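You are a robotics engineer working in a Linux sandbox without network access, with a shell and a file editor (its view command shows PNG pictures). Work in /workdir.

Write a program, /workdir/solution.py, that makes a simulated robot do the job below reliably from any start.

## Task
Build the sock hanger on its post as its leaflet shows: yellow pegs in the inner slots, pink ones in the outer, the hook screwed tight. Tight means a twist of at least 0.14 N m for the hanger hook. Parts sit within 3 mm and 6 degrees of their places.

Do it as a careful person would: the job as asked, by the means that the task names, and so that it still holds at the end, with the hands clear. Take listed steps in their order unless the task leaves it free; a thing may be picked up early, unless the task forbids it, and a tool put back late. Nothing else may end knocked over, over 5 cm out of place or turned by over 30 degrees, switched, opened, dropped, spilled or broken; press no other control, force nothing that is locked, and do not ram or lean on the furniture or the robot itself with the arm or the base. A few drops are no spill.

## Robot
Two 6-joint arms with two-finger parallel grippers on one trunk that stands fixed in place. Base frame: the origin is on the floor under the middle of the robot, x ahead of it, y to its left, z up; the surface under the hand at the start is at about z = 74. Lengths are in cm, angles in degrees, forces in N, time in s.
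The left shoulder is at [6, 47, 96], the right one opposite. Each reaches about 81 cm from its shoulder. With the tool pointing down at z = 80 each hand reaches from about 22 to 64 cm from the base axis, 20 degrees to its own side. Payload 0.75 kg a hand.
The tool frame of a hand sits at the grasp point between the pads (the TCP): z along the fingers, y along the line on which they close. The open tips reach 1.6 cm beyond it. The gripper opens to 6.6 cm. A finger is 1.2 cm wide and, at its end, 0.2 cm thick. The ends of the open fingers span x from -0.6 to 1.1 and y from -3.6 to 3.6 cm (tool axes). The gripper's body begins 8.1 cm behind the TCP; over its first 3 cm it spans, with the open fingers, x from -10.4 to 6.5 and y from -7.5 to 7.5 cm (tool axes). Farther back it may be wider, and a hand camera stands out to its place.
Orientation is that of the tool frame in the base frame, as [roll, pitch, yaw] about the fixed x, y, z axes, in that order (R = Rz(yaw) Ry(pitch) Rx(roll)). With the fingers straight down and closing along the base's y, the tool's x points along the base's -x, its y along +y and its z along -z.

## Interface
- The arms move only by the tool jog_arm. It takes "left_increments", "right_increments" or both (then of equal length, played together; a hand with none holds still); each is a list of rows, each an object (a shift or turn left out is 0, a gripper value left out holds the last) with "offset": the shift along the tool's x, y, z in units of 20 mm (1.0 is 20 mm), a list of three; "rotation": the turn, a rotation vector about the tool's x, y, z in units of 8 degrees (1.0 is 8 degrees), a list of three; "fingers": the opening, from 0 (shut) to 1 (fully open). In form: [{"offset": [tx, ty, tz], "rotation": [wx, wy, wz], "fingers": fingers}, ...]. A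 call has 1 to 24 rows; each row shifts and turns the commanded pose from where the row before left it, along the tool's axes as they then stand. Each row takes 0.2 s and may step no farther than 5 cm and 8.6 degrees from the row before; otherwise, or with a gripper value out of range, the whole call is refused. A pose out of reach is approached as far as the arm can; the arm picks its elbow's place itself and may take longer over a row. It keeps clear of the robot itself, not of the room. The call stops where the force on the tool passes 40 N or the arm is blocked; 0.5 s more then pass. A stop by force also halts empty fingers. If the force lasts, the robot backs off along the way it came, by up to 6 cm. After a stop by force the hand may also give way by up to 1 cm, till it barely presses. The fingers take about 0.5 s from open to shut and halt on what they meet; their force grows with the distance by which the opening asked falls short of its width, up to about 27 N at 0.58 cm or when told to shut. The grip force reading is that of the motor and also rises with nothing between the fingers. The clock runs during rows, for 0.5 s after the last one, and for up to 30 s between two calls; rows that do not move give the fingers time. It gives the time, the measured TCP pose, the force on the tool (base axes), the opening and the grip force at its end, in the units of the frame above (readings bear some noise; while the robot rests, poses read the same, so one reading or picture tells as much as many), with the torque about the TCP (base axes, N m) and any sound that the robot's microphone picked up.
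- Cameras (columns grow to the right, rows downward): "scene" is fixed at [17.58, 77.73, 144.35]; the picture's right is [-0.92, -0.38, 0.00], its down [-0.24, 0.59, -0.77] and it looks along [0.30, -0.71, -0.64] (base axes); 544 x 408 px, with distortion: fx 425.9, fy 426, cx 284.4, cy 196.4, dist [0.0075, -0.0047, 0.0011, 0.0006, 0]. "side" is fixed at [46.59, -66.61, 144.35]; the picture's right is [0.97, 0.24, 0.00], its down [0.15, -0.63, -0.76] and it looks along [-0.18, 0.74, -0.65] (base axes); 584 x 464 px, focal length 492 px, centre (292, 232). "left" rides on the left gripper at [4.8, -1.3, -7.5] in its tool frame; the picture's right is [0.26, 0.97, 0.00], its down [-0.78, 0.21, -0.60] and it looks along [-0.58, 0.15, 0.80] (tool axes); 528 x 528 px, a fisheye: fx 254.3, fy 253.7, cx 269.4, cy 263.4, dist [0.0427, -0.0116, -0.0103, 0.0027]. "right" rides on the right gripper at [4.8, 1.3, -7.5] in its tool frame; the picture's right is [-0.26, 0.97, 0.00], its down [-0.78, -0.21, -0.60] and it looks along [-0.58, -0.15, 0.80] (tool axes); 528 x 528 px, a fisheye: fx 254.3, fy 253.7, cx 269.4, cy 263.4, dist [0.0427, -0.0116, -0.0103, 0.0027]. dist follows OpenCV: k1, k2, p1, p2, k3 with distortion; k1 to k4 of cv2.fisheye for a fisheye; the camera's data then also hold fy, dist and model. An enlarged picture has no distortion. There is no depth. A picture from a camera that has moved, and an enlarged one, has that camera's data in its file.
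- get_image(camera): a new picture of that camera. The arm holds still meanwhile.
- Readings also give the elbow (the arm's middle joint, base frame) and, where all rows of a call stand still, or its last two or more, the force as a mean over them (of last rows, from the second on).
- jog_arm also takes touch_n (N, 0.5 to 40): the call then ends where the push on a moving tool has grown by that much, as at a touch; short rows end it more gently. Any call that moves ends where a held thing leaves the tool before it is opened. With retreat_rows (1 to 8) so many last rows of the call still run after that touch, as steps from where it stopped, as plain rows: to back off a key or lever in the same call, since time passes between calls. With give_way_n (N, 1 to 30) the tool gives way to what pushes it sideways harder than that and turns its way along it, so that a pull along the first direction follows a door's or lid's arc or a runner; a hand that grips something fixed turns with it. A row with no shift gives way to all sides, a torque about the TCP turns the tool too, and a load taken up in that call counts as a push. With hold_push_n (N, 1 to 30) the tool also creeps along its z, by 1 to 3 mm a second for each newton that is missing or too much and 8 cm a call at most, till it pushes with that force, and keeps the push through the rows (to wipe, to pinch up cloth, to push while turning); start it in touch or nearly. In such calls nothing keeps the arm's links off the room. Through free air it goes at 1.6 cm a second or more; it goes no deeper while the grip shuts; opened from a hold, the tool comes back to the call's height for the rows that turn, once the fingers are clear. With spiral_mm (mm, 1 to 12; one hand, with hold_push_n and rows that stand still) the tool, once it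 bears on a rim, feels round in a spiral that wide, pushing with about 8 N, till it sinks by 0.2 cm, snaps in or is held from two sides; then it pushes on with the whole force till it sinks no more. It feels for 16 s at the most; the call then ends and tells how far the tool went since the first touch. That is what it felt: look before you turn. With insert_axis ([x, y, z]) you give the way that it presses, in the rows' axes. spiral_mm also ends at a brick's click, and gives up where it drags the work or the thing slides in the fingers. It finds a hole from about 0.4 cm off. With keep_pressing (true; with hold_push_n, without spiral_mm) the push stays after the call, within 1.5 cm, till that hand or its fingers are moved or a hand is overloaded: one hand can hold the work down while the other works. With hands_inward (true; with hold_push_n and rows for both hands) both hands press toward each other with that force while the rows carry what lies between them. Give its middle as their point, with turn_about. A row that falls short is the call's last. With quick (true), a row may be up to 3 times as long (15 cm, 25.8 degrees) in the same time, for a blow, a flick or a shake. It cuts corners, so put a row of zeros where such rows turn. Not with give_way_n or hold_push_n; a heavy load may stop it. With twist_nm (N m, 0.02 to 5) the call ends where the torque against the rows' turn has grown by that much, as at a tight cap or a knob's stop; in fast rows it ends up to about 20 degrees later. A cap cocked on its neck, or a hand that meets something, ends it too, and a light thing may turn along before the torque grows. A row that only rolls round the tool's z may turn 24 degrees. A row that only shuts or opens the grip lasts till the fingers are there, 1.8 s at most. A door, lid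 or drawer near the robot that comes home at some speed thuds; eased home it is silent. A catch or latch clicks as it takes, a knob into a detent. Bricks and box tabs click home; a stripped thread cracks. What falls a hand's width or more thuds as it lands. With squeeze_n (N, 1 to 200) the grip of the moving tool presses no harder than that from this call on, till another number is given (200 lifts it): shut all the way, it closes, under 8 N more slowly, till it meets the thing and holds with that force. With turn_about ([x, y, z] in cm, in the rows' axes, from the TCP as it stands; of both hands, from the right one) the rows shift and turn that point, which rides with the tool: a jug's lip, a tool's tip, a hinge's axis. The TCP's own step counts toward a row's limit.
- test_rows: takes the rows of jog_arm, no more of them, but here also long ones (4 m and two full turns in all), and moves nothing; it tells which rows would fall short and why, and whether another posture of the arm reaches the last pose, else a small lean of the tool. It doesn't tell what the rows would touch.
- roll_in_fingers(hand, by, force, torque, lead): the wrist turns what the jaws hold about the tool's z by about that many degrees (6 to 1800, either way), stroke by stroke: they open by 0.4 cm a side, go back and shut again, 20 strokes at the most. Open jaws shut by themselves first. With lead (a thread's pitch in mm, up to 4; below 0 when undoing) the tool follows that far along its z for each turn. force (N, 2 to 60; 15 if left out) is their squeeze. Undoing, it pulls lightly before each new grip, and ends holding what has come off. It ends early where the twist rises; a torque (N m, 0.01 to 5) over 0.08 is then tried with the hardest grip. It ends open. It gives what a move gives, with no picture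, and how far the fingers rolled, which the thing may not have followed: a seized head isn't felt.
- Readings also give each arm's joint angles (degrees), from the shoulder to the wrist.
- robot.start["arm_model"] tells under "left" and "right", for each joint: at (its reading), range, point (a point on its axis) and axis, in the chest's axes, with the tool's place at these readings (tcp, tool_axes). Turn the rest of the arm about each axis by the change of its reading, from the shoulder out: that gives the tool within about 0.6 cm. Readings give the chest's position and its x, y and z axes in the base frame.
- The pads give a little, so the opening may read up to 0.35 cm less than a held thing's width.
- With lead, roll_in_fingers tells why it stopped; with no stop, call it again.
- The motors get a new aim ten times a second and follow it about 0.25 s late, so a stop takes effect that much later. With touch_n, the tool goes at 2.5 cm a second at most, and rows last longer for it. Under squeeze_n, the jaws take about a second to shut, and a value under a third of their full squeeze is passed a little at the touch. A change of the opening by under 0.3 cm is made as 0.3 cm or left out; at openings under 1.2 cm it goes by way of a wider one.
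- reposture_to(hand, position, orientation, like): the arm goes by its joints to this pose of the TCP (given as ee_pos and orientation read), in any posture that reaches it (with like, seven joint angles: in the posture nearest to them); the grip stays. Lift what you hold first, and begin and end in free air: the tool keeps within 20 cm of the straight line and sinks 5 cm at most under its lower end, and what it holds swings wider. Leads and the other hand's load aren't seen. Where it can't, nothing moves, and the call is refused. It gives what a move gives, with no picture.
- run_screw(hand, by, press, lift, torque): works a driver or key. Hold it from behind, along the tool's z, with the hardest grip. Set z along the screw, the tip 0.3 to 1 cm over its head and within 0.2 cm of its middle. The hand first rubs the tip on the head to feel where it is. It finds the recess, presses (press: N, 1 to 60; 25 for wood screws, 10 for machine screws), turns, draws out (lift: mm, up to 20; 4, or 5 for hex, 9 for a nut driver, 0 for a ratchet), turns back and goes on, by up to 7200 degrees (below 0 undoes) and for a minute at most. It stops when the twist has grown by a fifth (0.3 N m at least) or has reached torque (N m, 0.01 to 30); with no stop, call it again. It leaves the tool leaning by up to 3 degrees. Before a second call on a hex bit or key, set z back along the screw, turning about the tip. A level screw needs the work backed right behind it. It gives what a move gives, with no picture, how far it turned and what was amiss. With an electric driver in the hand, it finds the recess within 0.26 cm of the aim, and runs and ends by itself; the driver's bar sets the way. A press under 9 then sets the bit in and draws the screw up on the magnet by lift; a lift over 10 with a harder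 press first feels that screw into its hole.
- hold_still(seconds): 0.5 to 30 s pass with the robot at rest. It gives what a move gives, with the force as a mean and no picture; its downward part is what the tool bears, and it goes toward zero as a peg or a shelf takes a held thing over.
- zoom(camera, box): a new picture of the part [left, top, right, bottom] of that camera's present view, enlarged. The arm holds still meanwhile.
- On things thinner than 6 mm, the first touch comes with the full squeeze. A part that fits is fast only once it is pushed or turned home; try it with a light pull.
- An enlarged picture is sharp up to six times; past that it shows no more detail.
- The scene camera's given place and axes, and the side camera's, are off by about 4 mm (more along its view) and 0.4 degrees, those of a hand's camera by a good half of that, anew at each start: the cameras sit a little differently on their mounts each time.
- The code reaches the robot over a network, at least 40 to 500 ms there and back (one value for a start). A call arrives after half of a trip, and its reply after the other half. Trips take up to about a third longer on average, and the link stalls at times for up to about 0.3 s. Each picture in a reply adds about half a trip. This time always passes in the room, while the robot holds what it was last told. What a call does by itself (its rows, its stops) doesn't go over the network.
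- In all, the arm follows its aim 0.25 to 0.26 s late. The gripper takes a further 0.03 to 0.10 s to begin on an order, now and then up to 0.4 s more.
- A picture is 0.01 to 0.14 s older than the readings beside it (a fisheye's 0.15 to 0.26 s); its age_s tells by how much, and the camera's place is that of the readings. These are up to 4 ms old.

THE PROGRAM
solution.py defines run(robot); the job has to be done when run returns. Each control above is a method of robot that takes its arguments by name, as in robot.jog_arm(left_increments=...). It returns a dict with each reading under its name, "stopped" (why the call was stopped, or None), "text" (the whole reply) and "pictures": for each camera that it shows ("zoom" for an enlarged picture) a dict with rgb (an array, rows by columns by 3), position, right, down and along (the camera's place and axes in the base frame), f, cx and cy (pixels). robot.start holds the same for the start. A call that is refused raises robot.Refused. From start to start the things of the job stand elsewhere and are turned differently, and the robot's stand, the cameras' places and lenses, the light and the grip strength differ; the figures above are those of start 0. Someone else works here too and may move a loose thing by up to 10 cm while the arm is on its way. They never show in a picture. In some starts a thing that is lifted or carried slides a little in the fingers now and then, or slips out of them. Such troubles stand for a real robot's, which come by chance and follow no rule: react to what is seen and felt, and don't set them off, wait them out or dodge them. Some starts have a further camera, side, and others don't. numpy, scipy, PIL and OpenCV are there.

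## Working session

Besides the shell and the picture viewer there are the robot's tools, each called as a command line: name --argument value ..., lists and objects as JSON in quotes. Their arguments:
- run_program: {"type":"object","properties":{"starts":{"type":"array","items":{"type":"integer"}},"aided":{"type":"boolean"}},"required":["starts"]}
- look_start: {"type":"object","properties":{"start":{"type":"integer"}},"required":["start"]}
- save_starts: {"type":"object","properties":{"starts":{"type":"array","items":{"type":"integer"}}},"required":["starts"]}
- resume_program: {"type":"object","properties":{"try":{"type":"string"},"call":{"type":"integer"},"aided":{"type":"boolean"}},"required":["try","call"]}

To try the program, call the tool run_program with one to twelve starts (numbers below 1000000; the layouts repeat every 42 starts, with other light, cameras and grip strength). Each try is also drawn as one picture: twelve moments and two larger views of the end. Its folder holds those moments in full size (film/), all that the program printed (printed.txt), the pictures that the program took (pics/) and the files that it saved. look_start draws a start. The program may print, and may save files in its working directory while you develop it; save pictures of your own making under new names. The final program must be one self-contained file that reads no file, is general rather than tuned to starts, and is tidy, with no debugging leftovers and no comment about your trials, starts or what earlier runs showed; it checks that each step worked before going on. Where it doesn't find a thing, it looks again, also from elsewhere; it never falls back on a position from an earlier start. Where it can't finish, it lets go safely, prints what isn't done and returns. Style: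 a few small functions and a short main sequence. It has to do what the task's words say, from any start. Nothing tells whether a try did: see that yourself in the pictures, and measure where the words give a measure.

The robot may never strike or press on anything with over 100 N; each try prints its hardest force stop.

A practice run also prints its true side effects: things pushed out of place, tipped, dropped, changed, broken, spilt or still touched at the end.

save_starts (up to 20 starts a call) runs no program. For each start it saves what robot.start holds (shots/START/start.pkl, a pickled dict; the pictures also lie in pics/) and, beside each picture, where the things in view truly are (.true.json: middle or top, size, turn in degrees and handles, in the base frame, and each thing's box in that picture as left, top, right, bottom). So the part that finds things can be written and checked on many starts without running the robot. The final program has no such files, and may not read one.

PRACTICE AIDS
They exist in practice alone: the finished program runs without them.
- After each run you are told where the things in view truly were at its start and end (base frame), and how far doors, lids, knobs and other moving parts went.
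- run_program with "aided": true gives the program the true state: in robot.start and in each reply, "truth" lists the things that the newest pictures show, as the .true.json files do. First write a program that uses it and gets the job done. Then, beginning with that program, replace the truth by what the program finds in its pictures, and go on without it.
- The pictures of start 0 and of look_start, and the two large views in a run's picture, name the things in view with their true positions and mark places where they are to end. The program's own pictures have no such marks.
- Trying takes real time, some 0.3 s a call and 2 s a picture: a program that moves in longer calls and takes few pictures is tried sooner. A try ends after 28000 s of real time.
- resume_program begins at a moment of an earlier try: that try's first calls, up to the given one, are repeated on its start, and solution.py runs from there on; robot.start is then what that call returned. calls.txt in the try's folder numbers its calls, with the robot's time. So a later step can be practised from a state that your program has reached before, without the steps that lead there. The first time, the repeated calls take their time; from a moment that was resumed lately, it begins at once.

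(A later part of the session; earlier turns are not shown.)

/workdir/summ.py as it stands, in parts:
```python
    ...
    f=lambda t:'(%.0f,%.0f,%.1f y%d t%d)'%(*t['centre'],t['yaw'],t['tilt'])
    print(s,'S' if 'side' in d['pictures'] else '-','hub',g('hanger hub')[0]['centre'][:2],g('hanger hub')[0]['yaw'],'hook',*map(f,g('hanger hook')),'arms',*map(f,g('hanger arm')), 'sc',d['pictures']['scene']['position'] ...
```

View /workdir/a.png

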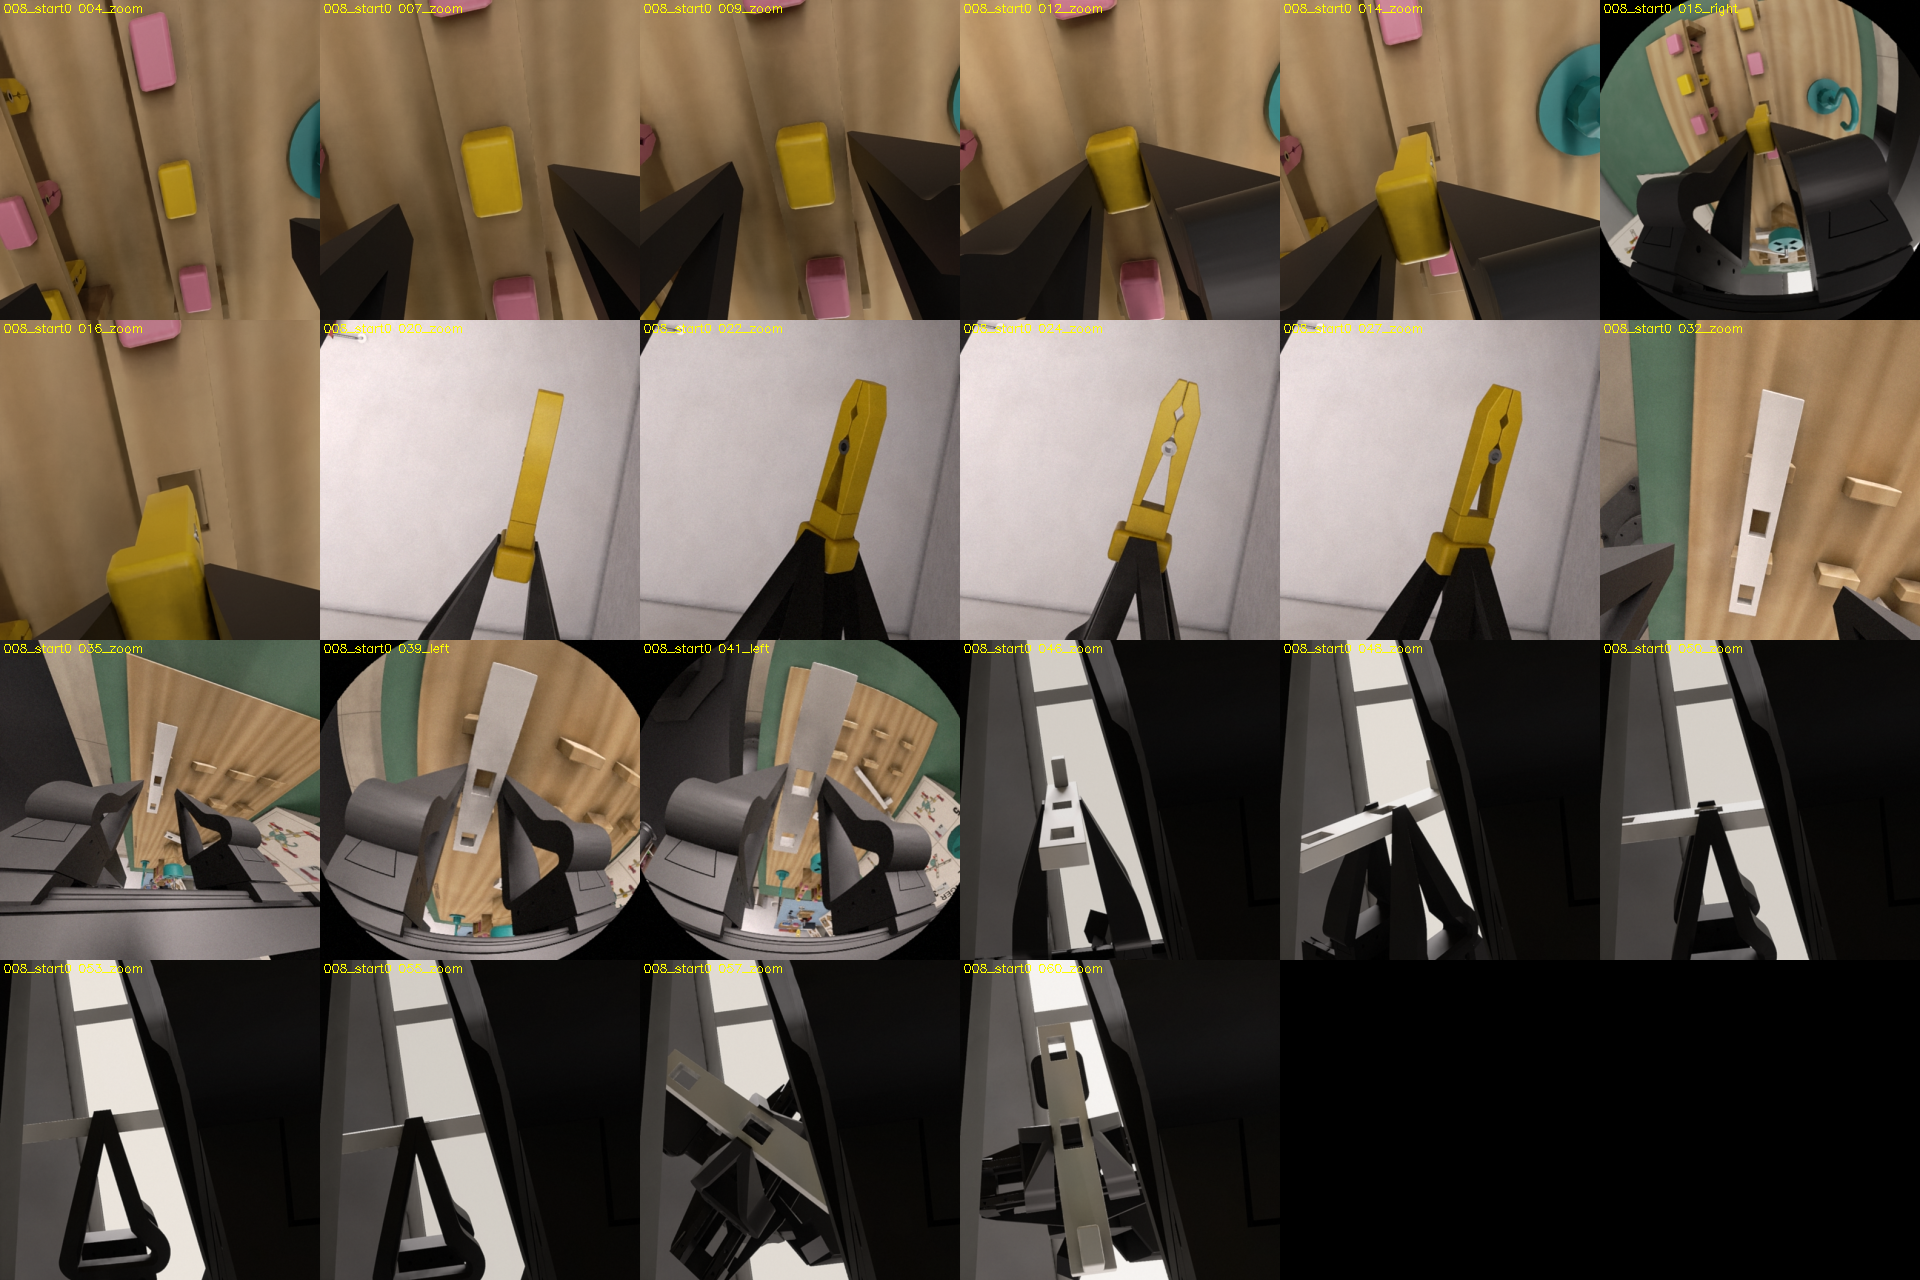

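run_program --starts '[0,3,11]' --aided true

```text
start 0: the program ran to its end; ended at 165 s after 134 calls; force stops 0; side effects: none; picture: runs/009_start0/film.png
truly, at the start (base frame, cm): hanger arm middle [53.8, 14.0, 75.5], turned -101.0 degrees; hanger arm middle [42.1, 14.5, 75.5], turned 168.0 degrees; hanger arm middle [47.4, 27.7, 75.8], turned 146.0 degrees; hanger arm middle [29.2, 35.4, 76.8], turned -90.0 degrees; yellow peg middle [47.7, -15.0, 79.0], turned -90.0 degrees; yellow peg middle [47.7, -25.0, 79.0], turned -90.0 degrees; yellow peg middle [39.7, -30.0, 79.0], turned -90.0 degrees; yellow peg middle [39.7, -20.0, 79.0], turned -90.0 degrees; pink peg middle [47.7, -20.0, 79.0], turned -90.0 degrees; pink peg middle [47.7, -30.0, 79.0], turned -90.0 degrees; pink peg middle [39.7, -15.0, 79.0], turned -90.0 degrees; pink peg middle [39.7, -25.0, 79.0], turned -90.0 degrees; hanger hook middle [30.7, -19.0, 80.0], turned -90.0 degrees; hanger hub middle [40.2, 6.0, 83.4], turned -45.0 degrees; sock hanger board middle [40.7, 6.0, 77.8], turned -90.0 degrees
truly, at the end (base frame, cm): hanger arm middle [48.8, 18.4, 75.5], turned -101.0 degrees; hanger arm middle [37.1, 18.8, 75.5], turned 168.0 degrees; hanger arm middle [41.9, 31.7, 76.0], turned 147.0 degrees; hanger arm middle [23.8, 39.5, 76.8], turned -89.0 degrees; yellow peg middle [42.9, -10.5, 79.0], turned -89.0 degrees; yellow peg middle [43.1, -20.5, 79.0], turned -89.0 degrees; yellow peg middle [35.1, -25.6, 79.0], turned -89.0 degrees; yellow peg middle [35.0, -15.6, 79.0], turned -89.0 degrees; pink peg middle [43.0, -15.5, 79.0], turned -89.0 degrees; pink peg middle [43.1, -25.5, 79.0], turned -89.0 degrees; pink peg middle [35.0, -10.6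, 79.0], turned -89.0 degrees; pink peg middle [35.1, -20.6, 79.0], turned -89.0 degrees; hanger hook middle [26.1, -14.8, 80.0], turned -89.0 degrees; hanger hub middle [35.1, 10.4, 83.4], turned -45.0 degrees; sock hanger board middle [35.7, 10.4, 77.8], turned -89.0 degrees; sock hanger leaflet middle [69.0, 11.8, 87.3], turned -93.0 degrees
1  -7.55 -10.65] [-31.69 -21.99  74.55] [8.4, 1.9, 4.0] 6.5 [55.3, 37.7, 0.0, 89.5, -27.5, 24.1, -128.0] 
r  135.8 cmd [35.84  2.55 92.98] err [ 4.14 -3.66 -9.32] [-32.75 -23.99  80.01] [-1.0, -1.1, -0.7] 6.61 [53.8, 37.7, 0.0, 80.1, -1.5, 40.2, -100.1] 
r  138.8 cmd [39.12  4.02 91.03] err [ 1.5  -2.13 -9.3 ] [-33.15 -23.88  81.55] [-7.5, -13.6, 6.7] 6.58 [61.6, 50.7, 0.0, 59.8, -25.1, 58.4, 6.5] 
r  140.5 cmd [37.96  4.1  95.95] err [ -0.61  -2.74 -12.2 ] [-33.42 -22.31  80.74] [2.5, 6.1, -2.2] 6.61 [63.9, 44.0, 0.0, 68.4, -24.3, 56.6, 46.0] 
r  144.8 cmd [34.55  4.67 92.81] err [  3.53  -5.92 -10.47] [-54.69 -27.68 122.56] [2.1, 4.1, -2.0] 6.61 [57.2, 33.1, 0.0, 97.3, -24.9, 15.3, 175.2] 
r  146.6 cmd [43.07  2.08 91.54] err [ -4.62   3.04 -10.27] [-52.49 -32.94 117.3 ] [-1.1, -10.5, 2.5] 6.61 [66.8, 69.3, 0.0, 24.8, -27.8, 84.6, 157.9] 
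r  148.2 cmd [39.9   0.72 92.  ] err [ -1.32   3.32 -10.33] [-52.1  -31.83 120.13] [2.7, 3.8, -1.7] 6.61 [60.7, 49.4, 0.0, 61.1, -12.4, 53.3, 137.3] 
r  150.1 cmd [35.82  3.39 94.28] err [  2.03  -1.51 -11.96] [  62.95   42.6  -161.77] [3.4, 6.6, -2.0] 6.61 [59.7, 42.3, 0.0, 74.0, -11.7, 44.2, 175.4] 
r  151.5 cmd [36.74  3.35 91.34] err [ 2.56  0.07 -9.92] [  64.14   44.62 -161.75] [-2.3, -4.7, 1.1] 6.61 [64.4, 49.3, 0.0, 65.1, -32.0, 51.3, 169.5] 
r  152.8 cmd [35.25 -0.14 92.97] err [  3.82   4.29 -10.34] [  58.77   39.7  -130.08] [-3.4, -8.0, 0.6] 6.61 [63.6, 53.1, 0.0, 53.0, -22.7, 63.0, 174.8] 
r  153.7 cmd [37.74  4.61 92.51] err [ 1.34 -0.46 -9.88] [  16.83    2.99 -106.84] [-4.9, -8.0, 1.4] 6.61 [63.6, 53.1, 0.0, 53.0, -22.7, 63.0, 174.8] 
r  156.5 cmd [39.84  0.32 92.29] err [-0.48  1.57 -9.36] [  21.68    3.36 -114.49] [6.2, -3.8, 8.5] 6.61 [62.4, 52.7, 0.0, 52.7, -21.8, 68.8, 96.4] 
r  157.6 cmd [38.28  2.73 92.63] err [ 1.63  0.14 -9.95] [  18.26    3.12 -111.86] [5.6, 0.5, 6.2] 6.53 [62.4, 49.5, 0.0, 60.6, -24.7, 56.9, 88.3] 
r  159.2 cmd [38.27  2.95 92.42] err [ 3.05  0.19 -7.3 ] [  25.92    5.33 -115.3 ] [3.3, -5.3, 7.0] 6.58 [62.7, 68.3, 0.0, 18.5, -24.8, 90.9, 53.9] 
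r  160.1 cmd [37.02  4.75 92.82] err [ 3.26 -1.5  -7.82] [  0.03   1.02 -42.31] [1.4, -7.5, 11.5] 6.47 [63.5, 68.4, 0.0, 18.4, -24.4, 92.2, 52.6] 
r  162.0 cmd [37.57  3.42 95.47] err [ -0.34  -0.69 -12.01] [ -4.29   2.51 -39.59] [3.6, 7.2, -2.2] 6.61 [61.8, 46.2, 0.0, 63.1, -13.8, 58.1, 96.1] 
r  165.4 cmd [ 35. -35. 105.] err [-23.34  10.04  -8.67] [ -2.06   1.74 -39.77] [0.8, 2.5, -0.5] 6.61 [73.9, -20.4, 0.0, 129.7, 2.0, 72.7, 68.0]

start 3: the program ran to its end; ended at 157 s after 134 calls; force stops 0; side effects: none; picture: runs/009_start3/film.png
truly, at the start (base frame, cm): hanger arm middle [58.4, 24.5, 75.5], turned 87.0 degrees; hanger arm middle [48.2, 30.3, 76.8], turned -90.0 degrees; hanger arm middle [41.6, 18.2, 75.5], turned -71.0 degrees; hanger arm middle [37.0, 35.0, 76.7], turned -16.0 degrees; yellow peg middle [52.7, -20.0, 79.0], turned -90.0 degrees; yellow peg middle [52.7, -30.0, 79.0], turned -90.0 degrees; yellow peg middle [44.7, -35.0, 79.0], turned -90.0 degrees; yellow peg middle [44.7, -25.0, 79.0], turned -90.0 degrees; pink peg middle [52.7, -25.0, 79.0], turned -90.0 degrees; pink peg middle [52.7, -35.0, 79.0], turned -90.0 degrees; pink peg middle [44.7, -20.0, 79.0], turned -90.0 degrees; pink peg middle [44.7, -30.0, 79.0], turned -90.0 degrees; hanger hook middle [32.3, -21.0, 77.5], turned 52.0 degrees; hanger hub middle [45.2, 1.0, 83.4], turned -45.0 degrees; sock hanger board middle [45.7, 1.0, 77.8], turned -90.0 degrees
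truly, at the end (base frame, cm): hanger arm middle [58.4, 24.5, 75.5], turned 87.0 degrees; hanger arm middle [48.2, 30.3, 76.8], turned -90.0 degrees; hanger arm middle [41.6, 18.2, 75.5], turned -71.0 degrees; hanger arm middle [37.0, 35.0, 76.7], turned -16.0 degrees; yellow peg middle [52.7, -20.0, 79.0], turned -90.0 degrees; yellow peg middle [52.7, -30.0, 79.0], turned -90.0 degrees; yellow peg middle [44.7, -35.0, 79.0], turned -90.0 degrees; yellow peg middle [44.7, -25.0, 79.0], turned -90.0 degrees; pink peg middle [52.7, -25.0, 79.0], turned -90.0 degrees; pink peg middle [52.7, -35.0, 79.0], turned -90.0 degrees; pink peg middle [44.7, -20.0, 79.0], turned -90.0 degrees; pink peg middle [44.7, -30.0, 79.0], turned -90.0 degrees; hanger hook middle [32.3, -21.0, 77.5], turned 52.0 degrees; hanger hub middle [45.2, 1.0, 83.4], turned -45.0 degrees; sock hanger leaflet middle [75.0, -1.4, 87.3], turned -94.0 degrees; sock hanger board middle [45.7, 1.0, 77.8], turned -90.0 degrees
.6] 
r  121.0 cmd [44.9  -4.28 92.  ] err [-4.17  6.27 -0.04] [  61.47   13.26 -147.12] [-2.3, -3.1, 0.5] 6.6 [63.7, 64.3, 0.0, 14.4, -28.7, 99.2, 68.9] 
r  123.9 cmd [40.82 -1.61 94.28] err [1.88 1.53 0.83] [  60.13   12.05 -147.14] [5.1, 9.4, 1.0] 6.6 [59.5, 51.4, 0.0, 32.4, -23.1, 89.7, 152.2] 
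r  125.4 cmd [41.74 -1.65 91.34] err [2.48 2.11 2.21] [  61.11   13.53 -148.12] [2.5, 4.0, 1.2] 6.6 [62.7, 51.9, 0.0, 39.4, -38.1, 82.0, 137.0] 
r  126.7 cmd [40.25 -5.14 92.97] err [3.62 6.19 1.4 ] [  47.35   12.84 -112.27] [-2.3, -3.6, -1.4] 6.6 [63.2, 62.8, 0.0, 16.1, -37.5, 95.6, 138.7] 
r  128.6 cmd [42.74 -0.39 92.51] err [ 3.33 -0.88  0.25] [  31.42   -0.48 -104.78] [4.2, 6.1, -0.8] 6.6 [56.8, 37.4, 0.0, 66.7, -32.0, 53.6, 174.9] 
r  131.6 cmd [44.84 -4.68 92.29] err [-2.78  2.75 -1.57] [  31.99   -0.44 -105.33] [3.1, 3.4, -0.7] 6.6 [60.2, 36.7, 0.0, 70.4, -31.5, 58.7, 94.0] 
r  132.8 cmd [43.28 -2.27 92.63] err [ 0.96  0.75 -0.67] [  31.1    -0.7  -105.32] [4.0, 6.1, -1.0] 6.6 [58.2, 34.0, 0.0, 75.0, -35.1, 47.9, 87.4] 
r  134.5 cmd [43.27 -2.05 92.42] err [1.3  0.46 0.46] [  32.53    0.33 -105.12] [-3.0, -6.0, -0.4] 6.6 [59.9, 45.0, 0.0, 51.7, -33.2, 74.5, 50.8] 
r  135.8 cmd [40.2   0.25 93.85] err [ 5.49 -1.    0.7 ] [ 42.45  -9.5  -97.  ] [-3.6, -4.5, -1.3] 6.6 [56.6, 59.2, 0.0, 18.2, -22.7, 94.9, 39.8] 
r  138.4 cmd [42.02 -0.25 92.82] err [ 3.54 -1.8  -1.31] [ 40.66  -9.54 -97.18] [3.2, 5.6, -0.9] 6.6 [59.6, 48.3, 0.0, 48.9, -35.8, 76.4, 123.2] 
r  140.9 cmd [41.01 -0.43 94.65] err [ 3.21 -1.15 -0.45] [ 43.65 -10.14 -99.07] [-2.0, -3.4, 0.4] 6.6 [57.5, 60.7, 0.0, 15.6, -23.6, 100.8, 49.6] 
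r  144.3 cmd [42.57 -1.58 95.47] err [ 0.68 -0.95 -2.18] [ 33.32 -10.36 -89.52] [3.9, 3.9, -0.9] 6.6 [62.9, 33.5, 0.0, 77.7, -52.0, 54.8, 175.2] 
r  145.6 cmd [42.32 -1.16 94.78] err [ 1.32 -1.38 -2.73] [ 32.37 -11.01 -89.49] [0.4, 1.2, -2.3] 6.6 [59.7, 33.4, 0.0, 76.6, -40.2, 51.1, 149.3] 
r  147.2 cmd [45.76 -3.22 95.16] err [-3.61 -2.5  -3.75] [ 33.   -10.69 -90.15] [1.9, 4.1, -2.3] 6.6 [61.6, 25.4, 0.0, 101.5, -80.0, 38.3, 173.7] 
r  150.5 cmd [39.56 -1.12 94.66] err [ 4.23  0.92 -1.11] [ 36.35  -9.08 -91.52] [-1.4, -1.6, 0.4] 6.6 [62.7, 64.7, 0.0, 13.6, -37.8, 99.6, 27.8] 
r  153.6 cmd [39.08 -1.4  91.1 ] err [5.96 2.61 2.7 ] [ 28.34  -6.34 -81.13] [-2.4, -3.8, 2.9] 6.6 [64.8, 66.7, 0.0, 14.1, -48.0, 94.1, 114.1] 
r  157.1 cmd [ 35. -35. 105.] err [-26.45  33.98 -13.43] [ 25.93  -8.8  -80.83] [-1.0, 5.0, -0.3] 6.6 [96.5, 18.0, 0.0, 97.7, -27.7, 56.8, 147.6]

start 11: the program ran to its end; ended at 209 s after 134 calls; force stops 0; side effects: none; picture: runs/009_start11/film.png
truly, at the start (base frame, cm): hanger arm middle [53.5, 23.0, 75.5], turned 179.0 degrees; hanger arm middle [61.3, 36.0, 76.4], turned 175.0 degrees; hanger arm middle [36.7, 24.5, 75.1], turned -168.0 degrees; hanger arm middle [41.5, 32.4, 76.8], turned -160.0 degrees; yellow peg middle [57.7, -15.0, 79.0], turned -90.0 degrees; yellow peg middle [57.7, -25.0, 79.0], turned -90.0 degrees; yellow peg middle [49.7, -30.0, 79.0], turned -90.0 degrees; yellow peg middle [49.7, -20.0, 79.0], turned -90.0 degrees; pink peg middle [57.7, -20.0, 79.0], turned -90.0 degrees; pink peg middle [57.7, -30.0, 79.0], turned -90.0 degrees; pink peg middle [49.7, -15.0, 79.0], turned -90.0 degrees; pink peg middle [49.7, -25.0, 79.0], turned -90.0 degrees; hanger hook middle [42.1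, -22.6, 77.5], turned -15.0 degrees; hanger hub middle [50.2, 6.0, 83.4], turned -45.0 degrees; sock hanger board middle [50.7, 6.0, 77.8], turned -90.0 degrees
truly, at the end (base frame, cm): hanger arm middle [53.5, 23.0, 75.5], turned 179.0 degrees; hanger arm middle [61.3, 36.0, 76.4], turned 175.0 degrees; hanger arm middle [36.7, 24.5, 75.1], turned -168.0 degrees; hanger arm middle [41.5, 32.4, 76.8], turned -160.0 degrees; yellow peg middle [57.7, -15.0, 79.0], turned -90.0 degrees; yellow peg middle [57.7, -25.0, 79.0], turned -90.0 degrees; yellow peg middle [49.7, -30.0, 79.0], turned -90.0 degrees; yellow peg middle [49.7, -20.0, 79.0], turned -90.0 degrees; pink peg middle [57.7, -20.0, 79.0], turned -90.0 degrees; pink peg middle [57.7, -30.0, 79.0], turned -90.0 degrees; pink peg middle [49.7, -15.0, 79.0], turned -90.0 degrees; pink peg middle [49.7, -25.0, 79.0], turned -90.0 degrees; hanger hook middle [42.1, -22.6, 77.5], turned -15.0 degrees; hanger hub middle [50.2, 6.0, 83.4], turned -45.0 degrees; sock hanger board middle [50.7, 6.0, 77.8], turned -90.0 degrees
0.13] [-5.0, -5.7, -1.3] 6.59 [48.0, 46.3, 0.0, 43.0, 6.8, 73.3, 40.8] 
r  163.3 cmd [46.43  2.79 93.27] err [ 0.15 -0.11 -1.69] [-1.39  1.15 -0.63] [4.7, 6.1, -0.8] 6.59 [54.6, 41.4, 0.0, 61.1, -17.1, 46.7, 2.9] 
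r  166.1 cmd [44.38  2.8  92.42] err [-0.11  0.01 -0.11] [-0.53 -0.07  0.63] [-3.9, -5.8, -1.7] 6.59 [53.1, 47.1, 0.0, 44.9, -2.2, 68.2, 51.1] 
r  170.0 cmd [47.08 -0.76 91.07] err [-0.03  0.08 -1.3 ] [-0.92  0.46  0.1 ] [3.8, 4.2, -1.6] 6.59 [44.0, 35.2, 0.0, 78.8, 28.7, 30.3, -79.1] 
r  174.8 cmd [44.54  4.38 94.58] err [ 0.03 -0.06 -0.23] [-0.7  -0.25  0.29] [-4.5, -7.2, -1.0] 6.59 [57.0, 46.4, 0.0, 44.3, -14.0, 65.0, 105.0] 
r  178.3 cmd [47.36  1.77 93.18] err [-0.03  0.06 -1.56] [-1.29  0.83 -0.26] [2.5, 3.2, -1.3] 6.59 [50.0, 42.9, 0.0, 56.3, -0.9, 52.1, 6.3] 
r  180.2 cmd [46.27 -2.76 91.41] err [ 0.05  0.11 -1.44] [-1.47  0.87  0.37] [3.9, 4.6, -1.1] 6.59 [46.8, 30.9, 0.0, 85.1, 6.5, 25.6, -22.4] 
r  181.8 cmd [47.12  1.91 92.85] err [-0.06  0.01 -0.08] [-0.24 -0.07  0.17] [-4.0, -4.7, 0.1] 6.59 [48.5, 43.2, 0.0, 53.2, 5.6, 56.4, -12.5] 
r  183.5 cmd [47.    1.85 92.42] err [-0.11  0.11 -1.6 ] [-1.43  1.28  0.38] [5.5, 6.9, -0.6] 6.59 [51.3, 42.1, 0.0, 59.8, -4.9, 48.5, -2.5] 
r  185.5 cmd [47.76 -0.87 91.35] err [ 0.04 -0.05 -1.38] [-1.37  0.39 -0.03] [4.9, 4.5, -0.7] 6.59 [40.0, 38.1, 0.0, 74.3, 41.8, 39.4, -43.1] 
r  187.8 cmd [43.64  3.28 93.77] err [-0.28  0.19 -0.17] [-0.19  0.52  0.65] [-2.4, -5.4, -0.9] 6.59 [59.7, 39.2, 0.0, 61.6, -25.4, 52.2, 10.9] 
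r  190.6 cmd [41.56  4.78 92.15] err [0.15 0.14 0.09] [ 0.07 -0.05  0.06] [1.1, 0.9, 2.1] 6.59 [64.5, 39.6, 0.0, 67.5, -42.6, 47.1, 84.6] 
r  192.5 cmd [46.53  4.63 91.43] err [ 0.11 -0.28 -0.34] [-0.78 -0.39  0.01] [-3.8, -6.6, -2.0] 6.59 [55.8, 48.8, 0.0, 46.9, -16.4, 58.0, 67.0] 
r  196.9 cmd [47.12  1.2  93.78] err [-0.09  0.2  -1.73] [-1.31  0.97 -0.19] [5.6, 8.6, 0.1] 6.59 [54.6, 48.9, 0.0, 43.4, -16.9, 68.2, -58.5] 
r  200.6 cmd [44.82  2.27 92.94] err [ 0.11 -0.1  -1.6 ] [-1.53  0.74  0.09] [2.0, 2.2, -1.2] 6.59 [52.4, 35.3, 0.0, 74.0, -4.5, 33.1, 15.1] 
r  202.4 cmd [46.94 -0.95 92.55] err [ 0.03  0.1  -1.45] [-1.64  0.72  0.37] [4.4, 5.2, -1.4] 6.59 [47.1, 33.4, 0.0, 78.1, 7.7, 30.7, 19.3] 
r  205.1 cmd [41.33  4.79 91.04] err [-0.01 -0.07 -0.11] [-0.51  0.16  0.38] [-2.2, -6.6, -0.2] 6.59 [66.8, 48.1, 0.0, 53.1, -41.7, 64.8, 107.2] 
r  209.3 cmd [ 35. -35. 105.] err [-0.18  0.23 -0.61] [-0.14  0.85 -0.  ] [1.5, -0.7, -2.1] 6.59 [22.8, -8.1, 0.0, 102.2, 0.2, 86.7, -22.2]
```

```bash
cd /workdir; ls -ld --time-style=full-iso runs/0{09,10,11}*/{solution.py,film.png}
```

```text
-rw-r--r-- 1 agent agent 1340896 1970-01-01 00:00:00.000000000 +0000 runs/009_start0/film.png
-rw-r--r-- 1 agent agent    3618 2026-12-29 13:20:41.881303515 +0000 runs/009_start0/solution.py
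-rw-r--r-- 1 agent agent 1308486 1970-01-01 00:00:00.000000000 +0000 runs/009_start11/film.png
-rw-r--r-- 1 agent agent    3618 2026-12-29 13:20:41.315278670 +0000 runs/009_start11/solution.py
-rw-r--r-- 1 agent agent 1203722 1970-01-01 00:00:00.000000000 +0000 runs/009_start3/film.png
-rw-r--r-- 1 agent agent    3618 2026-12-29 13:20:40.491184421 +0000 runs/009_start3/solution.pyls: cannot access 'runs/010*/solution.py': No such file or directory
ls: cannot access 'runs/010*/film.png': No such file or directory
ls: cannot access 'runs/011*/solution.py': No such file or directory
ls: cannot access 'runs/011*/film.png': No such file or directory
```

```bash
cd /workdir
mkdir -p src; cat > src/10_geometry.py <<'E'
import itertools

import cv2
import numpy as np
from scipy.spatial import ConvexHull
from scipy.spatial.transform import Rotation

# ---------------------------------------------------------------- geometry (cm, degrees, 4 x 4 poses)

X, Y, Z = np.eye(3)
inv = np.linalg.inv
norm = np.linalg.norm


def unit(v):
    return v / np.maximum(norm(v, axis=-1, keepdims=True), 1e-9)


def shift(v):
    pose = np.eye(4)
    pose[:3, 3] = v
    return pose


def turn(rotvec):
    pose = np.eye(4)
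    pose[:3, :3] = Rotation.from_rotvec(rotvec, degrees=True).as_matrix()
    return pose


def frame(origin, y, z):
    """The pose at origin with this z axis and, as nearly as can be, this y axis."""
    z = unit(np.asarray(z, float))
    x = unit(np.cross(y, z))
    pose = shift(origin)
    pose[:3, :3] = np.column_stack([x, np.cross(z, x), z])
    return pose


def apply(pose, points):
    return points @ pose[:3, :3].T + pose[:3, 3]


def rotvec(pose):
    return Rotation.from_matrix(pose[:3, :3]).as_rotvec(degrees=True)


def angle(a, b):
    return np.degrees(np.arccos(np.clip(unit(a) @ unit(b), -1, 1)))


def gap(a, b):
    """Distance and angle between two poses."""
    return norm(a[:3, 3] - b[:3, 3]), norm(rotvec(inv(a) @ b))


def blend(a, b, share):
    pose = a @ turn(share * rotvec(inv(a) @ b))
    pose[:3, 3] = a[:3, 3] + share * (b[:3, 3] - a[:3, 3])
    return pose


def box(xs, ys, zs):
    return np.array(list(itertools.product(xs, ys, zs)), float)


def ring(radius, z, count=36):
    a = np.arange(count) * 2 * np.pi / count
    return np.column_stack([radius * np.cos(a), radius * np.sin(a), np.full(count, z)])


def rect(xs, ys, z):
    return box(xs, ys, [z])[[0, 1, 3, 2]]


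def loop(points, radius=0.0):
    return [(a, b, radius) for a, b in zip(points, np.roll(points, -1, 0))]


def prism(low, high, radius=0.0):
    return loop(low, radius) + loop(high, radius) + [(a, b, radius) for a, b in zip(low, high)]


class Solids:
    """Convex bodies, each given by its corners."""

    def __init__(self, bodies):
        self.corners = [np.asarray(b, float) for b in bodies]
        planes = [np.unique(ConvexHull(b).equations.round(5), axis=0) for b in self.corners]
        self.first = np.cumsum([0] + [len(p) for p in planes[:-1]])
        self.planes = np.vstack(planes).astype(np.float32)

    def heights(self, points):
        return points.astype(np.float32) @ self.planes[:, :3].T + self.planes[:, 3]

    def distance(self, points):
        """How far each point lies outside (negative: inside)."""
        return np.maximum.reduceat(self.heights(points), self.first, axis=-1).min(-1)

    def cut(self, points, eye, grow=0.0):
        """Whether a body lies on the line from each point to the eye."""
        near, far = self.heights(points) - grow, self.heights(eye) - grow
        with np.errstate(divide='ignore', invalid='ignore'):
            t = near / (near - far)
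        enter = np.where(near > 0, np.where(far > 0, 2, t), 0)
        leave = np.where((near <= 0) & (far > 0), t, 1)
        return (np.maximum.reduceat(enter, self.first, axis=1)
                < np.minimum.reduceat(leave, self.first, axis=1)).any(1)


class Shape(Solids):
    """A part: its bodies, its colour, and points on its edges (round ones have a radius)."""

    def __init__(self, colour, bodies, edges, spacing=0.14):
        super().__init__(bodies)
        self.colour = colour
        samples = []
        for a, b, radius in edges:
            count = max(1, round(norm(b - a) / spacing))
            for share in (np.arange(count) + 0.5) / count:
                for r in {radius, -radius}:
                    samples.append([*(a + share * (b - a)), *unit(b - a), r])
        samples = np.array(samples)
        self.points, self.tangents, self.radii = samples[:, :3], samples[:, 3:6], samples[:, 6:]
        self.extent = np.vstack(self.corners)
        self.middle = (self.extent.min(0) + self.extent.max(0)) / 2
        self.size = norm(self.extent - self.middle, axis=1).max()

    def outline(self, eye):
        """The edge points that an eye (in the part's frame) sees, with their tangents."""
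        points = self.points + self.radii * unit(np.cross(self.tangents, eye - self.points))
        seen = ~self.cut(points, eye, -0.012)
        return points[seen], self.tangents[seen]
E
cat > dev/shapes0.py <<'E'
def rounded(xs,ys,zs,r):
    inner=box((xs[0]+r,xs[1]-r),(ys[0]+r,ys[1]-r),(zs[0]+r,zs[1]-r))
    d=unit(np.array([v for v in itertools.product((-1,0,1),repeat=3) if any(v)],float))
    body=(inner[:,None]+r*d).reshape(-1,3)
    return body,prism(rect((xs[0]+r,xs[1]-r),(ys[0]+r,ys[1]-r),zs[0]+r),rect((xs[0]+r,xs[1]-r),(ys[0]+r,ys[1]-r),zs[1]-r),r)
HUBP=dict(R=3.6,s0=1.4,s1=3.1,sw=0.53,st=2.6,sr=0.4,h=2.7)
def hub_shape(R,s0,s1,sw,st,sr,h,spacing=0.14):
    edges=loop(ring(R,0,72))+loop(ring(R,-h,72))+[(-h*Z,0*Z,R),(1.0*Z,(st-0.15)*Z,sr)]+loop(ring(sr-0.1,st,16))
    for k in range(4): edges+=loop(apply(turn(90*k*Z),rect((s0,s1),(-sw,sw),0)))
    return Shape('teal',[np.vstack([ring(R,0,24),ring(R,-h,24)]),np.vstack([ring(sr,0,12),ring(sr,st-0.1,12)])],edges,spacing)
ARMP=dict(x0=1.3,x1=15.0,w=1.1,h=1.0,t0=1.45,t1=3.05,tw=0.5,td=2.0,a0=7.7,a1=9.3,b0=12.7,b1=14.3,sw=0.55)
def arm_shape(x0,x1,w,h,t0,t1,tw,td,a0,a1,b0,b1,sw,spacing=0.14):
    bodies=[box((x0,x1),(sw,w),(0,h)),box((x0,x1),(-w,-sw),(0,h)),box((t0,t1),(-tw,tw),(-td,h))]+[box(xs,(-w,w),(0,h)) for xs in((x0,a0),(a1,b0),(b1,x1))]
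    edges=[]
    for xs,ys,zs in(((x0,x1),(-w,w),(0,h)),((t0,t1),(-tw,tw),(-td,0)),((a0,a1),(-sw,sw),(0,h)),((b0,b1),(-sw,sw),(0,h))):
        edges+=prism(rect(xs,ys,zs[0]),rect(xs,ys,zs[1]))
    return Shape('white',bodies,edges,spacing)
PEGP=dict(hx=1.1,hy=0.7,hz=1.2,r=0.2,bx=0.75,by=0.5,L=5.8,tx=0.35,tz=1.0)
def peg_shape(hx,hy,hz,r,bx,by,L,tx,tz,spacing=0.1,colour='yellow'):
    head,edges=rounded((-hx,hx),(-hy,hy),(0,hz),r)
    top,knee,tip=rect((-bx,bx),(-by,by),0),rect((-bx,bx),(-by,by),tz-L),rect((-tx,tx),(-by,by),-L)
    edges+=prism(top,knee)+prism(knee,tip)[4:]
    return Shape(colour,[head,np.vstack([top,knee,tip])],edges,spacing)
HOOKP=dict(R=2.8,dh=0.5,nr=1.3,nh=2.6,cr=0.65,ch=3.4,wr=0.35,ph=0,z0=5.0,rc=7.7,rr=2.15,a0=-130,a1=-30)
def hook_shape(R,dh,nr,nh,cr,ch,wr,ph,z0,rc,rr,a0,a1,spacing=0.14,n=9):
    a=np.radians(np.linspace(a0+360,a1,n))
    wire=np.vstack([[0,0,ch],[0,0,z0],np.column_stack([rr*np.cos(a),0*a,rc+rr*np.sin(a)])])
    nut=[apply(turn(ph*Z),ring(r,z,12)) for r,z in((nr,dh),(nr,nh),(cr,ch))]
    bodies=[np.vstack([ring(R,0,24),ring(R,dh,24)]),np.vstack(nut)]
    edges=loop(ring(R,0,48))+loop(ring(R,dh,48))+[(0*Z,dh*Z,R)]+loop(nut[0])+loop(nut[2])+[(dh*Z,nh*Z,nr*0.985)]+[(p,q,0) for p,q in zip(nut[1][::1],nut[2][::1])]
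    for p,q in zip(wire,wire[1:]):
        f=frame(p,Y,q-p); bodies.append(apply(f,np.vstack([ring(wr,0,8),ring(wr,norm(q-p),8)]))); edges.append((p,q,wr))
    return Shape('teal',bodies,edges,spacing)
E
cat > src/30_vision.py <<'E'
# ---------------------------------------------------------------- pictures and fitting parts to them


def soft(value, low, high):
    return np.clip((value - low) / (high - low), 0, 1)


class View:
    """One picture with its camera. pose is the camera's place in the base frame, as read."""

    def __init__(self, picture):
        self.pose = shift(picture['position'])
        self.pose[:3, :3] = Rotation.from_matrix(
            np.column_stack([picture[k] for k in ('right', 'down', 'along')])).as_matrix()
        self.focal = np.array([picture['f'], picture.get('fy', picture['f'])])
        self.centre = np.array([picture['cx'], picture['cy']]) - 0.5
        self.fisheye = picture['dist'] if picture.get('model') == 'fisheye' else None
        self.rgb = picture['rgb']
        self.tone = np.log(cv2.GaussianBlur(self.rgb.astype(np.float32), (0, 0), 0.8) + 12)
        self.masks = {}
        self.screens = []

    def bend(self, theta):
        return theta * np.polyval([*self.fisheye[::-1], 1], theta ** 2)

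    def project(self, points):
        """Pixels of points given in the camera's frame."""
        flat = points[..., :2]
        if self.fisheye is None:
            return flat / np.maximum(points[..., 2:], 0.1) * self.focal + self.centre
        theta = np.arctan2(norm(flat, axis=-1, keepdims=True), points[..., 2:])
        return unit(flat) * self.bend(np.minimum(theta, 1.4)) * self.focal + self.centre

    def rays(self, pixels):
        flat = (pixels - self.centre) / self.focal
        if self.fisheye is None:
            return unit(np.concatenate([flat, np.ones_like(flat[..., :1])], -1))
        table = np.linspace(0, 1.4, 200)
        theta = np.interp(norm(flat, axis=-1, keepdims=True), self.bend(table), table)
        return np.concatenate([unit(flat) * np.sin(theta), np.cos(theta)], -1)

    def inside(self, pixels, margin=2):
        return ((pixels > margin) & (pixels < np.array(self.rgb.shape[1::-1]) - 1 - margin)).all(-1)

    def mask(self, colour):
        """How well each pixel matches a part's colour, from 0 to 1."""
        if colour not in self.masks:
            r, g, b = np.moveaxis(self.tone, 2, 0)
            self.masks[colour] = {
                'teal': lambda: soft(np.minimum(g, b + 0.05) - r, 0.2, 0.42),
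                'yellow': lambda: soft(g - b, 0.62, 0.95) * soft(r - g, 0.65, 0.45),
                'pink': lambda: soft(r - g, 0.22, 0.36) * soft(b - g, -0.12, 0.02),
                'white': lambda: soft(r - b, 0.42, 0.24) * soft(g - r, 0.12, 0.04) * soft(r - g, 0.3, 0.2)
                * soft(g, 4.1, 4.5),
            }[colour]().astype(np.float32)
        return self.masks[colour]


def sample(image, pixels):
    return cv2.remap(image, pixels.astype(np.float32), None, cv2.INTER_LINEAR, borderMode=cv2.BORDER_REPLICATE)


def nudge(pose, pivot, step):
    """Shift a pose by step[:3] and turn it by step[3:] about a point, all in its own frame."""
    return pose @ shift(pivot + step[:3]) @ turn(step[3:]) @ shift(-pivot)


class EdgeScan:
    """Edge strength across a part's outline, for a part at a pose in the camera's frame."""

    def __init__(self, view, shape, pose, span, most=420):
        eye = inv(pose)[:3, 3]
        points, tangents = shape.outline(eye)
        total = len(points)
        keep = view.inside(view.project(apply(pose, points))) & (norm(np.cross(tangents, unit(eye - points)), axis=1) > 0.2)
        for solids, place, grow in view.screens:
            keep &= ~solids.cut(apply(inv(place) @ pose, points), inv(place)[:3, 3], grow)
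        self.share = keep.sum() / max(total, 1)
        keep = np.flatnonzero(keep)[::max(1, int(np.ceil(keep.sum() / most)))]
        self.view, self.points, tangents = view, points[keep], tangents[keep]
        if len(keep) < 12:
            self.share = 0
            return
        self.pixels = view.project(apply(pose, self.points))
        along = unit(view.project(apply(pose, self.points + 0.01 * tangents)) - self.pixels)
        self.across = along[:, ::-1] * [-1, 1]
        self.steps = np.arange(-span - 1, span + 2)
        line = self.pixels[:, None] + self.steps[:, None] * self.across[:, None]
        tone = sum(sample(view.tone, line + k * along[:, None]) for k in (-1.5, 0, 1.5)) / 3
        slope = norm(np.gradient(tone, axis=1), axis=2)
        strength = slope ** 2 / (slope ** 2 + 0.03 ** 2)
        strength *= (slope / (cv2.dilate(slope, np.ones((1, 5))) + 1e-6)) ** 4
        self.solid = []
        for side in (-1, 1):
            beyond = apply(inv(pose), 200 * view.rays(self.pixels + 2 * side * self.across))
            solid = shape.cut(beyond, eye)
            match = sample(view.mask(shape.colour), line + 2.5 * side * self.across[:, None])
            strength *= np.where(solid[:, None], 0.35 + 0.65 * match, 1 - 0.6 * match)
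            self.solid.append(solid)
        self.strength = strength * view.inside(line, 1)

    def offsets(self, pose):
        return ((self.view.project(apply(pose, self.points)) - self.pixels) * self.across).sum(1)

    def pull(self, pose, width):
        """For each point: how far off the likeliest edge lies, and how sure that is."""
        apart = self.steps - self.offsets(pose)[:, None]
        weight = self.strength * np.exp(-0.5 * (apart / width) ** 2)
        total = weight.sum(1)
        return (weight * apart).sum(1) / (total + 1e-9), total / (total + 0.25)


class Fit:
    """A part's pose in the camera's frame, the share of its outline in view and how much of that matches."""

    def __init__(self, pose, share=0.0, match=0.0, info=None):
        self.pose, self.share, self.match, self.info = pose, share, match, info


def fit(view, shape, pose, slack=(0.5, 4.0), span=12, prior=None):
    """Draw a part's outline onto the edges in a picture. slack: how far (cm, degrees) the guess may be off."""
    guess = pose if prior is None else prior
    stiffness = np.diag(1 / np.concatenate([np.broadcast_to(s, 3) for s in slack]) ** 2.0)
    probes = [nudge(np.eye(4), shape.middle, 0.01 * e) for e in np.eye(6)]
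    widths = [w for w in (24, 16, 11, 8, 5.5, 4, 2.8, 2, 1.4, 1.2) if w <= span / 2]
    for k, width in enumerate(widths):
        if k % 2 == 0:
            scan = EdgeScan(view, shape, pose, int(2.5 * width + 2))
            if not scan.share:
                return Fit(pose)
            slopes = np.column_stack([scan.offsets(pose @ probe) / 0.01 for probe in probes])
        for _ in range(4):
            miss, sure = scan.pull(pose, width)
            weighted = slopes.T * sure / (width + 1) ** 2 / 2
            away = inv(pose) @ guess
            back = np.concatenate([apply(away, shape.middle) - shape.middle, rotvec(away)])
            info = weighted @ slopes
            pose = nudge(pose, shape.middle, 1.3 * np.linalg.solve(info + stiffness, weighted @ miss + stiffness @ back))
    miss, sure = scan.pull(pose, 1.0)
    return Fit(pose, scan.share, float(np.mean(sure * (abs(miss) < 0.7))), info)
E
cat > dev/viz.py <<'E'
def draw(view,items,scale=1.0):
    im=cv2.resize(np.ascontiguousarray(view.rgb[:,:,::-1]),None,fx=scale,fy=scale,interpolation=cv2.INTER_CUBIC)
    for shape,pose,*col in items:
        sc=EdgeScan(view,shape,pose,4,most=3000)
        if not sc.share: continue
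        miss,sure=sc.pull(pose,1.0)
        for p,m,s in zip(sc.pixels,miss,sure):
            c=col[0] if col else ((0,255,0) if s>0.4 and abs(m)<0.7 else (0,0,255))
            cv2.circle(im,tuple(((p+0.5)*scale*16-8).astype(int)),10,c,-1,cv2.LINE_AA,4)
    return im
def sheet(ims,cols,name='a.png',size=None):
    if size: ims=[cv2.resize(i,(size,size),interpolation=cv2.INTER_AREA) for i in ims]
    ims=list(ims)
    while len(ims)%cols: ims.append(ims[0]*0)
    cv2.imwrite(name,np.vstack([np.hstack(ims[i:i+cols]) for i in range(0,len(ims),cols)]))
def label(im,t,y=14):
    cv2.putText(im,t,(3,y),0,0.5,(0,0,0),3);cv2.putText(im,t,(3,y),0,0.5,(0,255,255),1); return im
np.set_printoptions(precision=2,suppress=True,linewidth=200)
E
cat > dev/t1.py <<'E'
for f in ('src/10_geometry.py','src/30_vision.py','dev/shapes0.py','dev/viz.py'): exec(open(f).read())
import pickle,time
from scipy.optimize import least_squares
def blobinit(v,shape,pose):
    m=(v.mask(shape.colour)>0.5).astype(np.uint8)
    n,l,st,ce=cv2.connectedComponentsWithStats(m)
    p=v.project(apply(pose,shape.middle))
    k=1+np.argmax([st[i,4]/(1+(norm(ce[i]-p)/100)**2) for i in range(1,n)])
    pose=pose.copy(); mid=apply(pose,shape.middle)
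    pose[:3,3]+=v.rays(ce[k])*norm(mid)-mid
    return pose
def refit(make,P,views,poses,free,rounds=3):
    for it in range(rounds):
        sh=make(**P); obs=[]
        for i,v in enumerate(views):
            f=fit(v,sh,poses[i],span=8 if it==0 else 5,slack=(2,10)); poses[i]=f.pose
        # joint GN with numeric derivs of the shape
        H=np.zeros((len(free),)*2); g=np.zeros(len(free))
        shs=[make(**{**P,k:P[k]+1e-4}) for k in free]
        if any(len(s.points)!=len(sh.points) for s in shs): P[free[0]]+=3e-4; print('resample'); shs=[s if len(s.points)==len(sh.points) else sh for s in shs]
        for v,pose in zip(views,poses):
            eye=inv(pose)[:3,3]; pts=lambda s:s.points+s.radii*unit(np.cross(s.tangents,eye-s.points))
            sc=EdgeScan(v,sh,pose,10,most=5000); allp=pts(sh)
            idx=np.array([np.argmin(((allp-p)**2).sum(1)) for p in sc.points])
            miss,sure=sc.pull(pose,3.0 if it<rounds/2 else 1.5)
            Jp=np.column_stack([sc.offsets(nudge(pose,sh.middle,0.01*e))/0.01 for e in np.eye(6)])
            Js=np.column_stack([((v.project(apply(pose,pts(s)[idx]))-sc.pixels)*sc.across).sum(1)/1e-4 for s in shs]); Js[abs(Js)>2000]=0
            w=np.sqrt(sure)[:,None]; Jp*=w;Js*=w;r=miss*w[:,0]
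            Q,_=np.linalg.qr(Jp); Js-=Q@(Q.T@Js); r-=Q@(Q.T@r)
            H+=Js.T@Js; g+=Js.T@r
        d=np.linalg.solve(H+np.diag([100. if abs(P[k])<20 and k!='ph' else 0.3 for k in free]),g)*1.3
        for k,x in zip(free,d): P[k]=float(P[k]+x)
    print({k:round(x,3) for k,x in P.items()}); return make(**P)
if __name__=='__main__':
    log=[l for l in pickle.load(open('runs/009_start11/log.pkl','rb')) if l['tag']=='hub']
    H=shift([50.2,6,84.3])@turn(-45*Z); sh=hub_shape(**HUBP)
    views=[];poses=[]
    for l in log[::3]:
        v=View(l['pic']); p=blobinit(v,sh,inv(v.pose)@H); t=time.time()
        f=fit(v,sh,p,(1.5,6),span=48); print('%.2f %.2f %.2fs'%(f.share,f.match,time.time()-t),end='; ')
        if f.match>0.3: views.append(v);poses.append(f.pose)
    sh=refit(hub_shape,HUBP,views,poses,['s0','s1','sw','st','sr','h'],10)
    sheet([draw(v,[(sh,p)]) for v,p in zip(views[::3][:6],poses[::3])],3)
E
python3 dev/t1.py
```

```text
1.00 0.61 0.04s; 1.00 0.29 0.03s; 1.00 0.27 0.03s; 1.00 0.29 0.03s; 1.00 0.44 0.04s; 0.96 0.27 0.03s; 1.00 0.26 0.03s; 1.00 0.27 0.03s; 1.00 0.57 0.03s; 1.00 0.56 0.03s; 1.00 0.26 0.03s; 1.00 0.26 0.03s; 1.00 0.27 0.03s; 1.00 0.25 0.03s; 1.00 0.59 0.03s; 1.00 0.29 0.03s; 1.00 0.27 0.03s; 1.00 0.61 0.03s; 1.00 0.59 0.03s; 1.00 0.26 0.03s; 1.00 0.59 0.03s; 0.94 0.25 0.03s; {'R': 3.6, 's0': 1.281, 's1': 2.932, 'sw': 0.524, 'st': 2.416, 'sr': 0.411, 'h': 2.205}
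```

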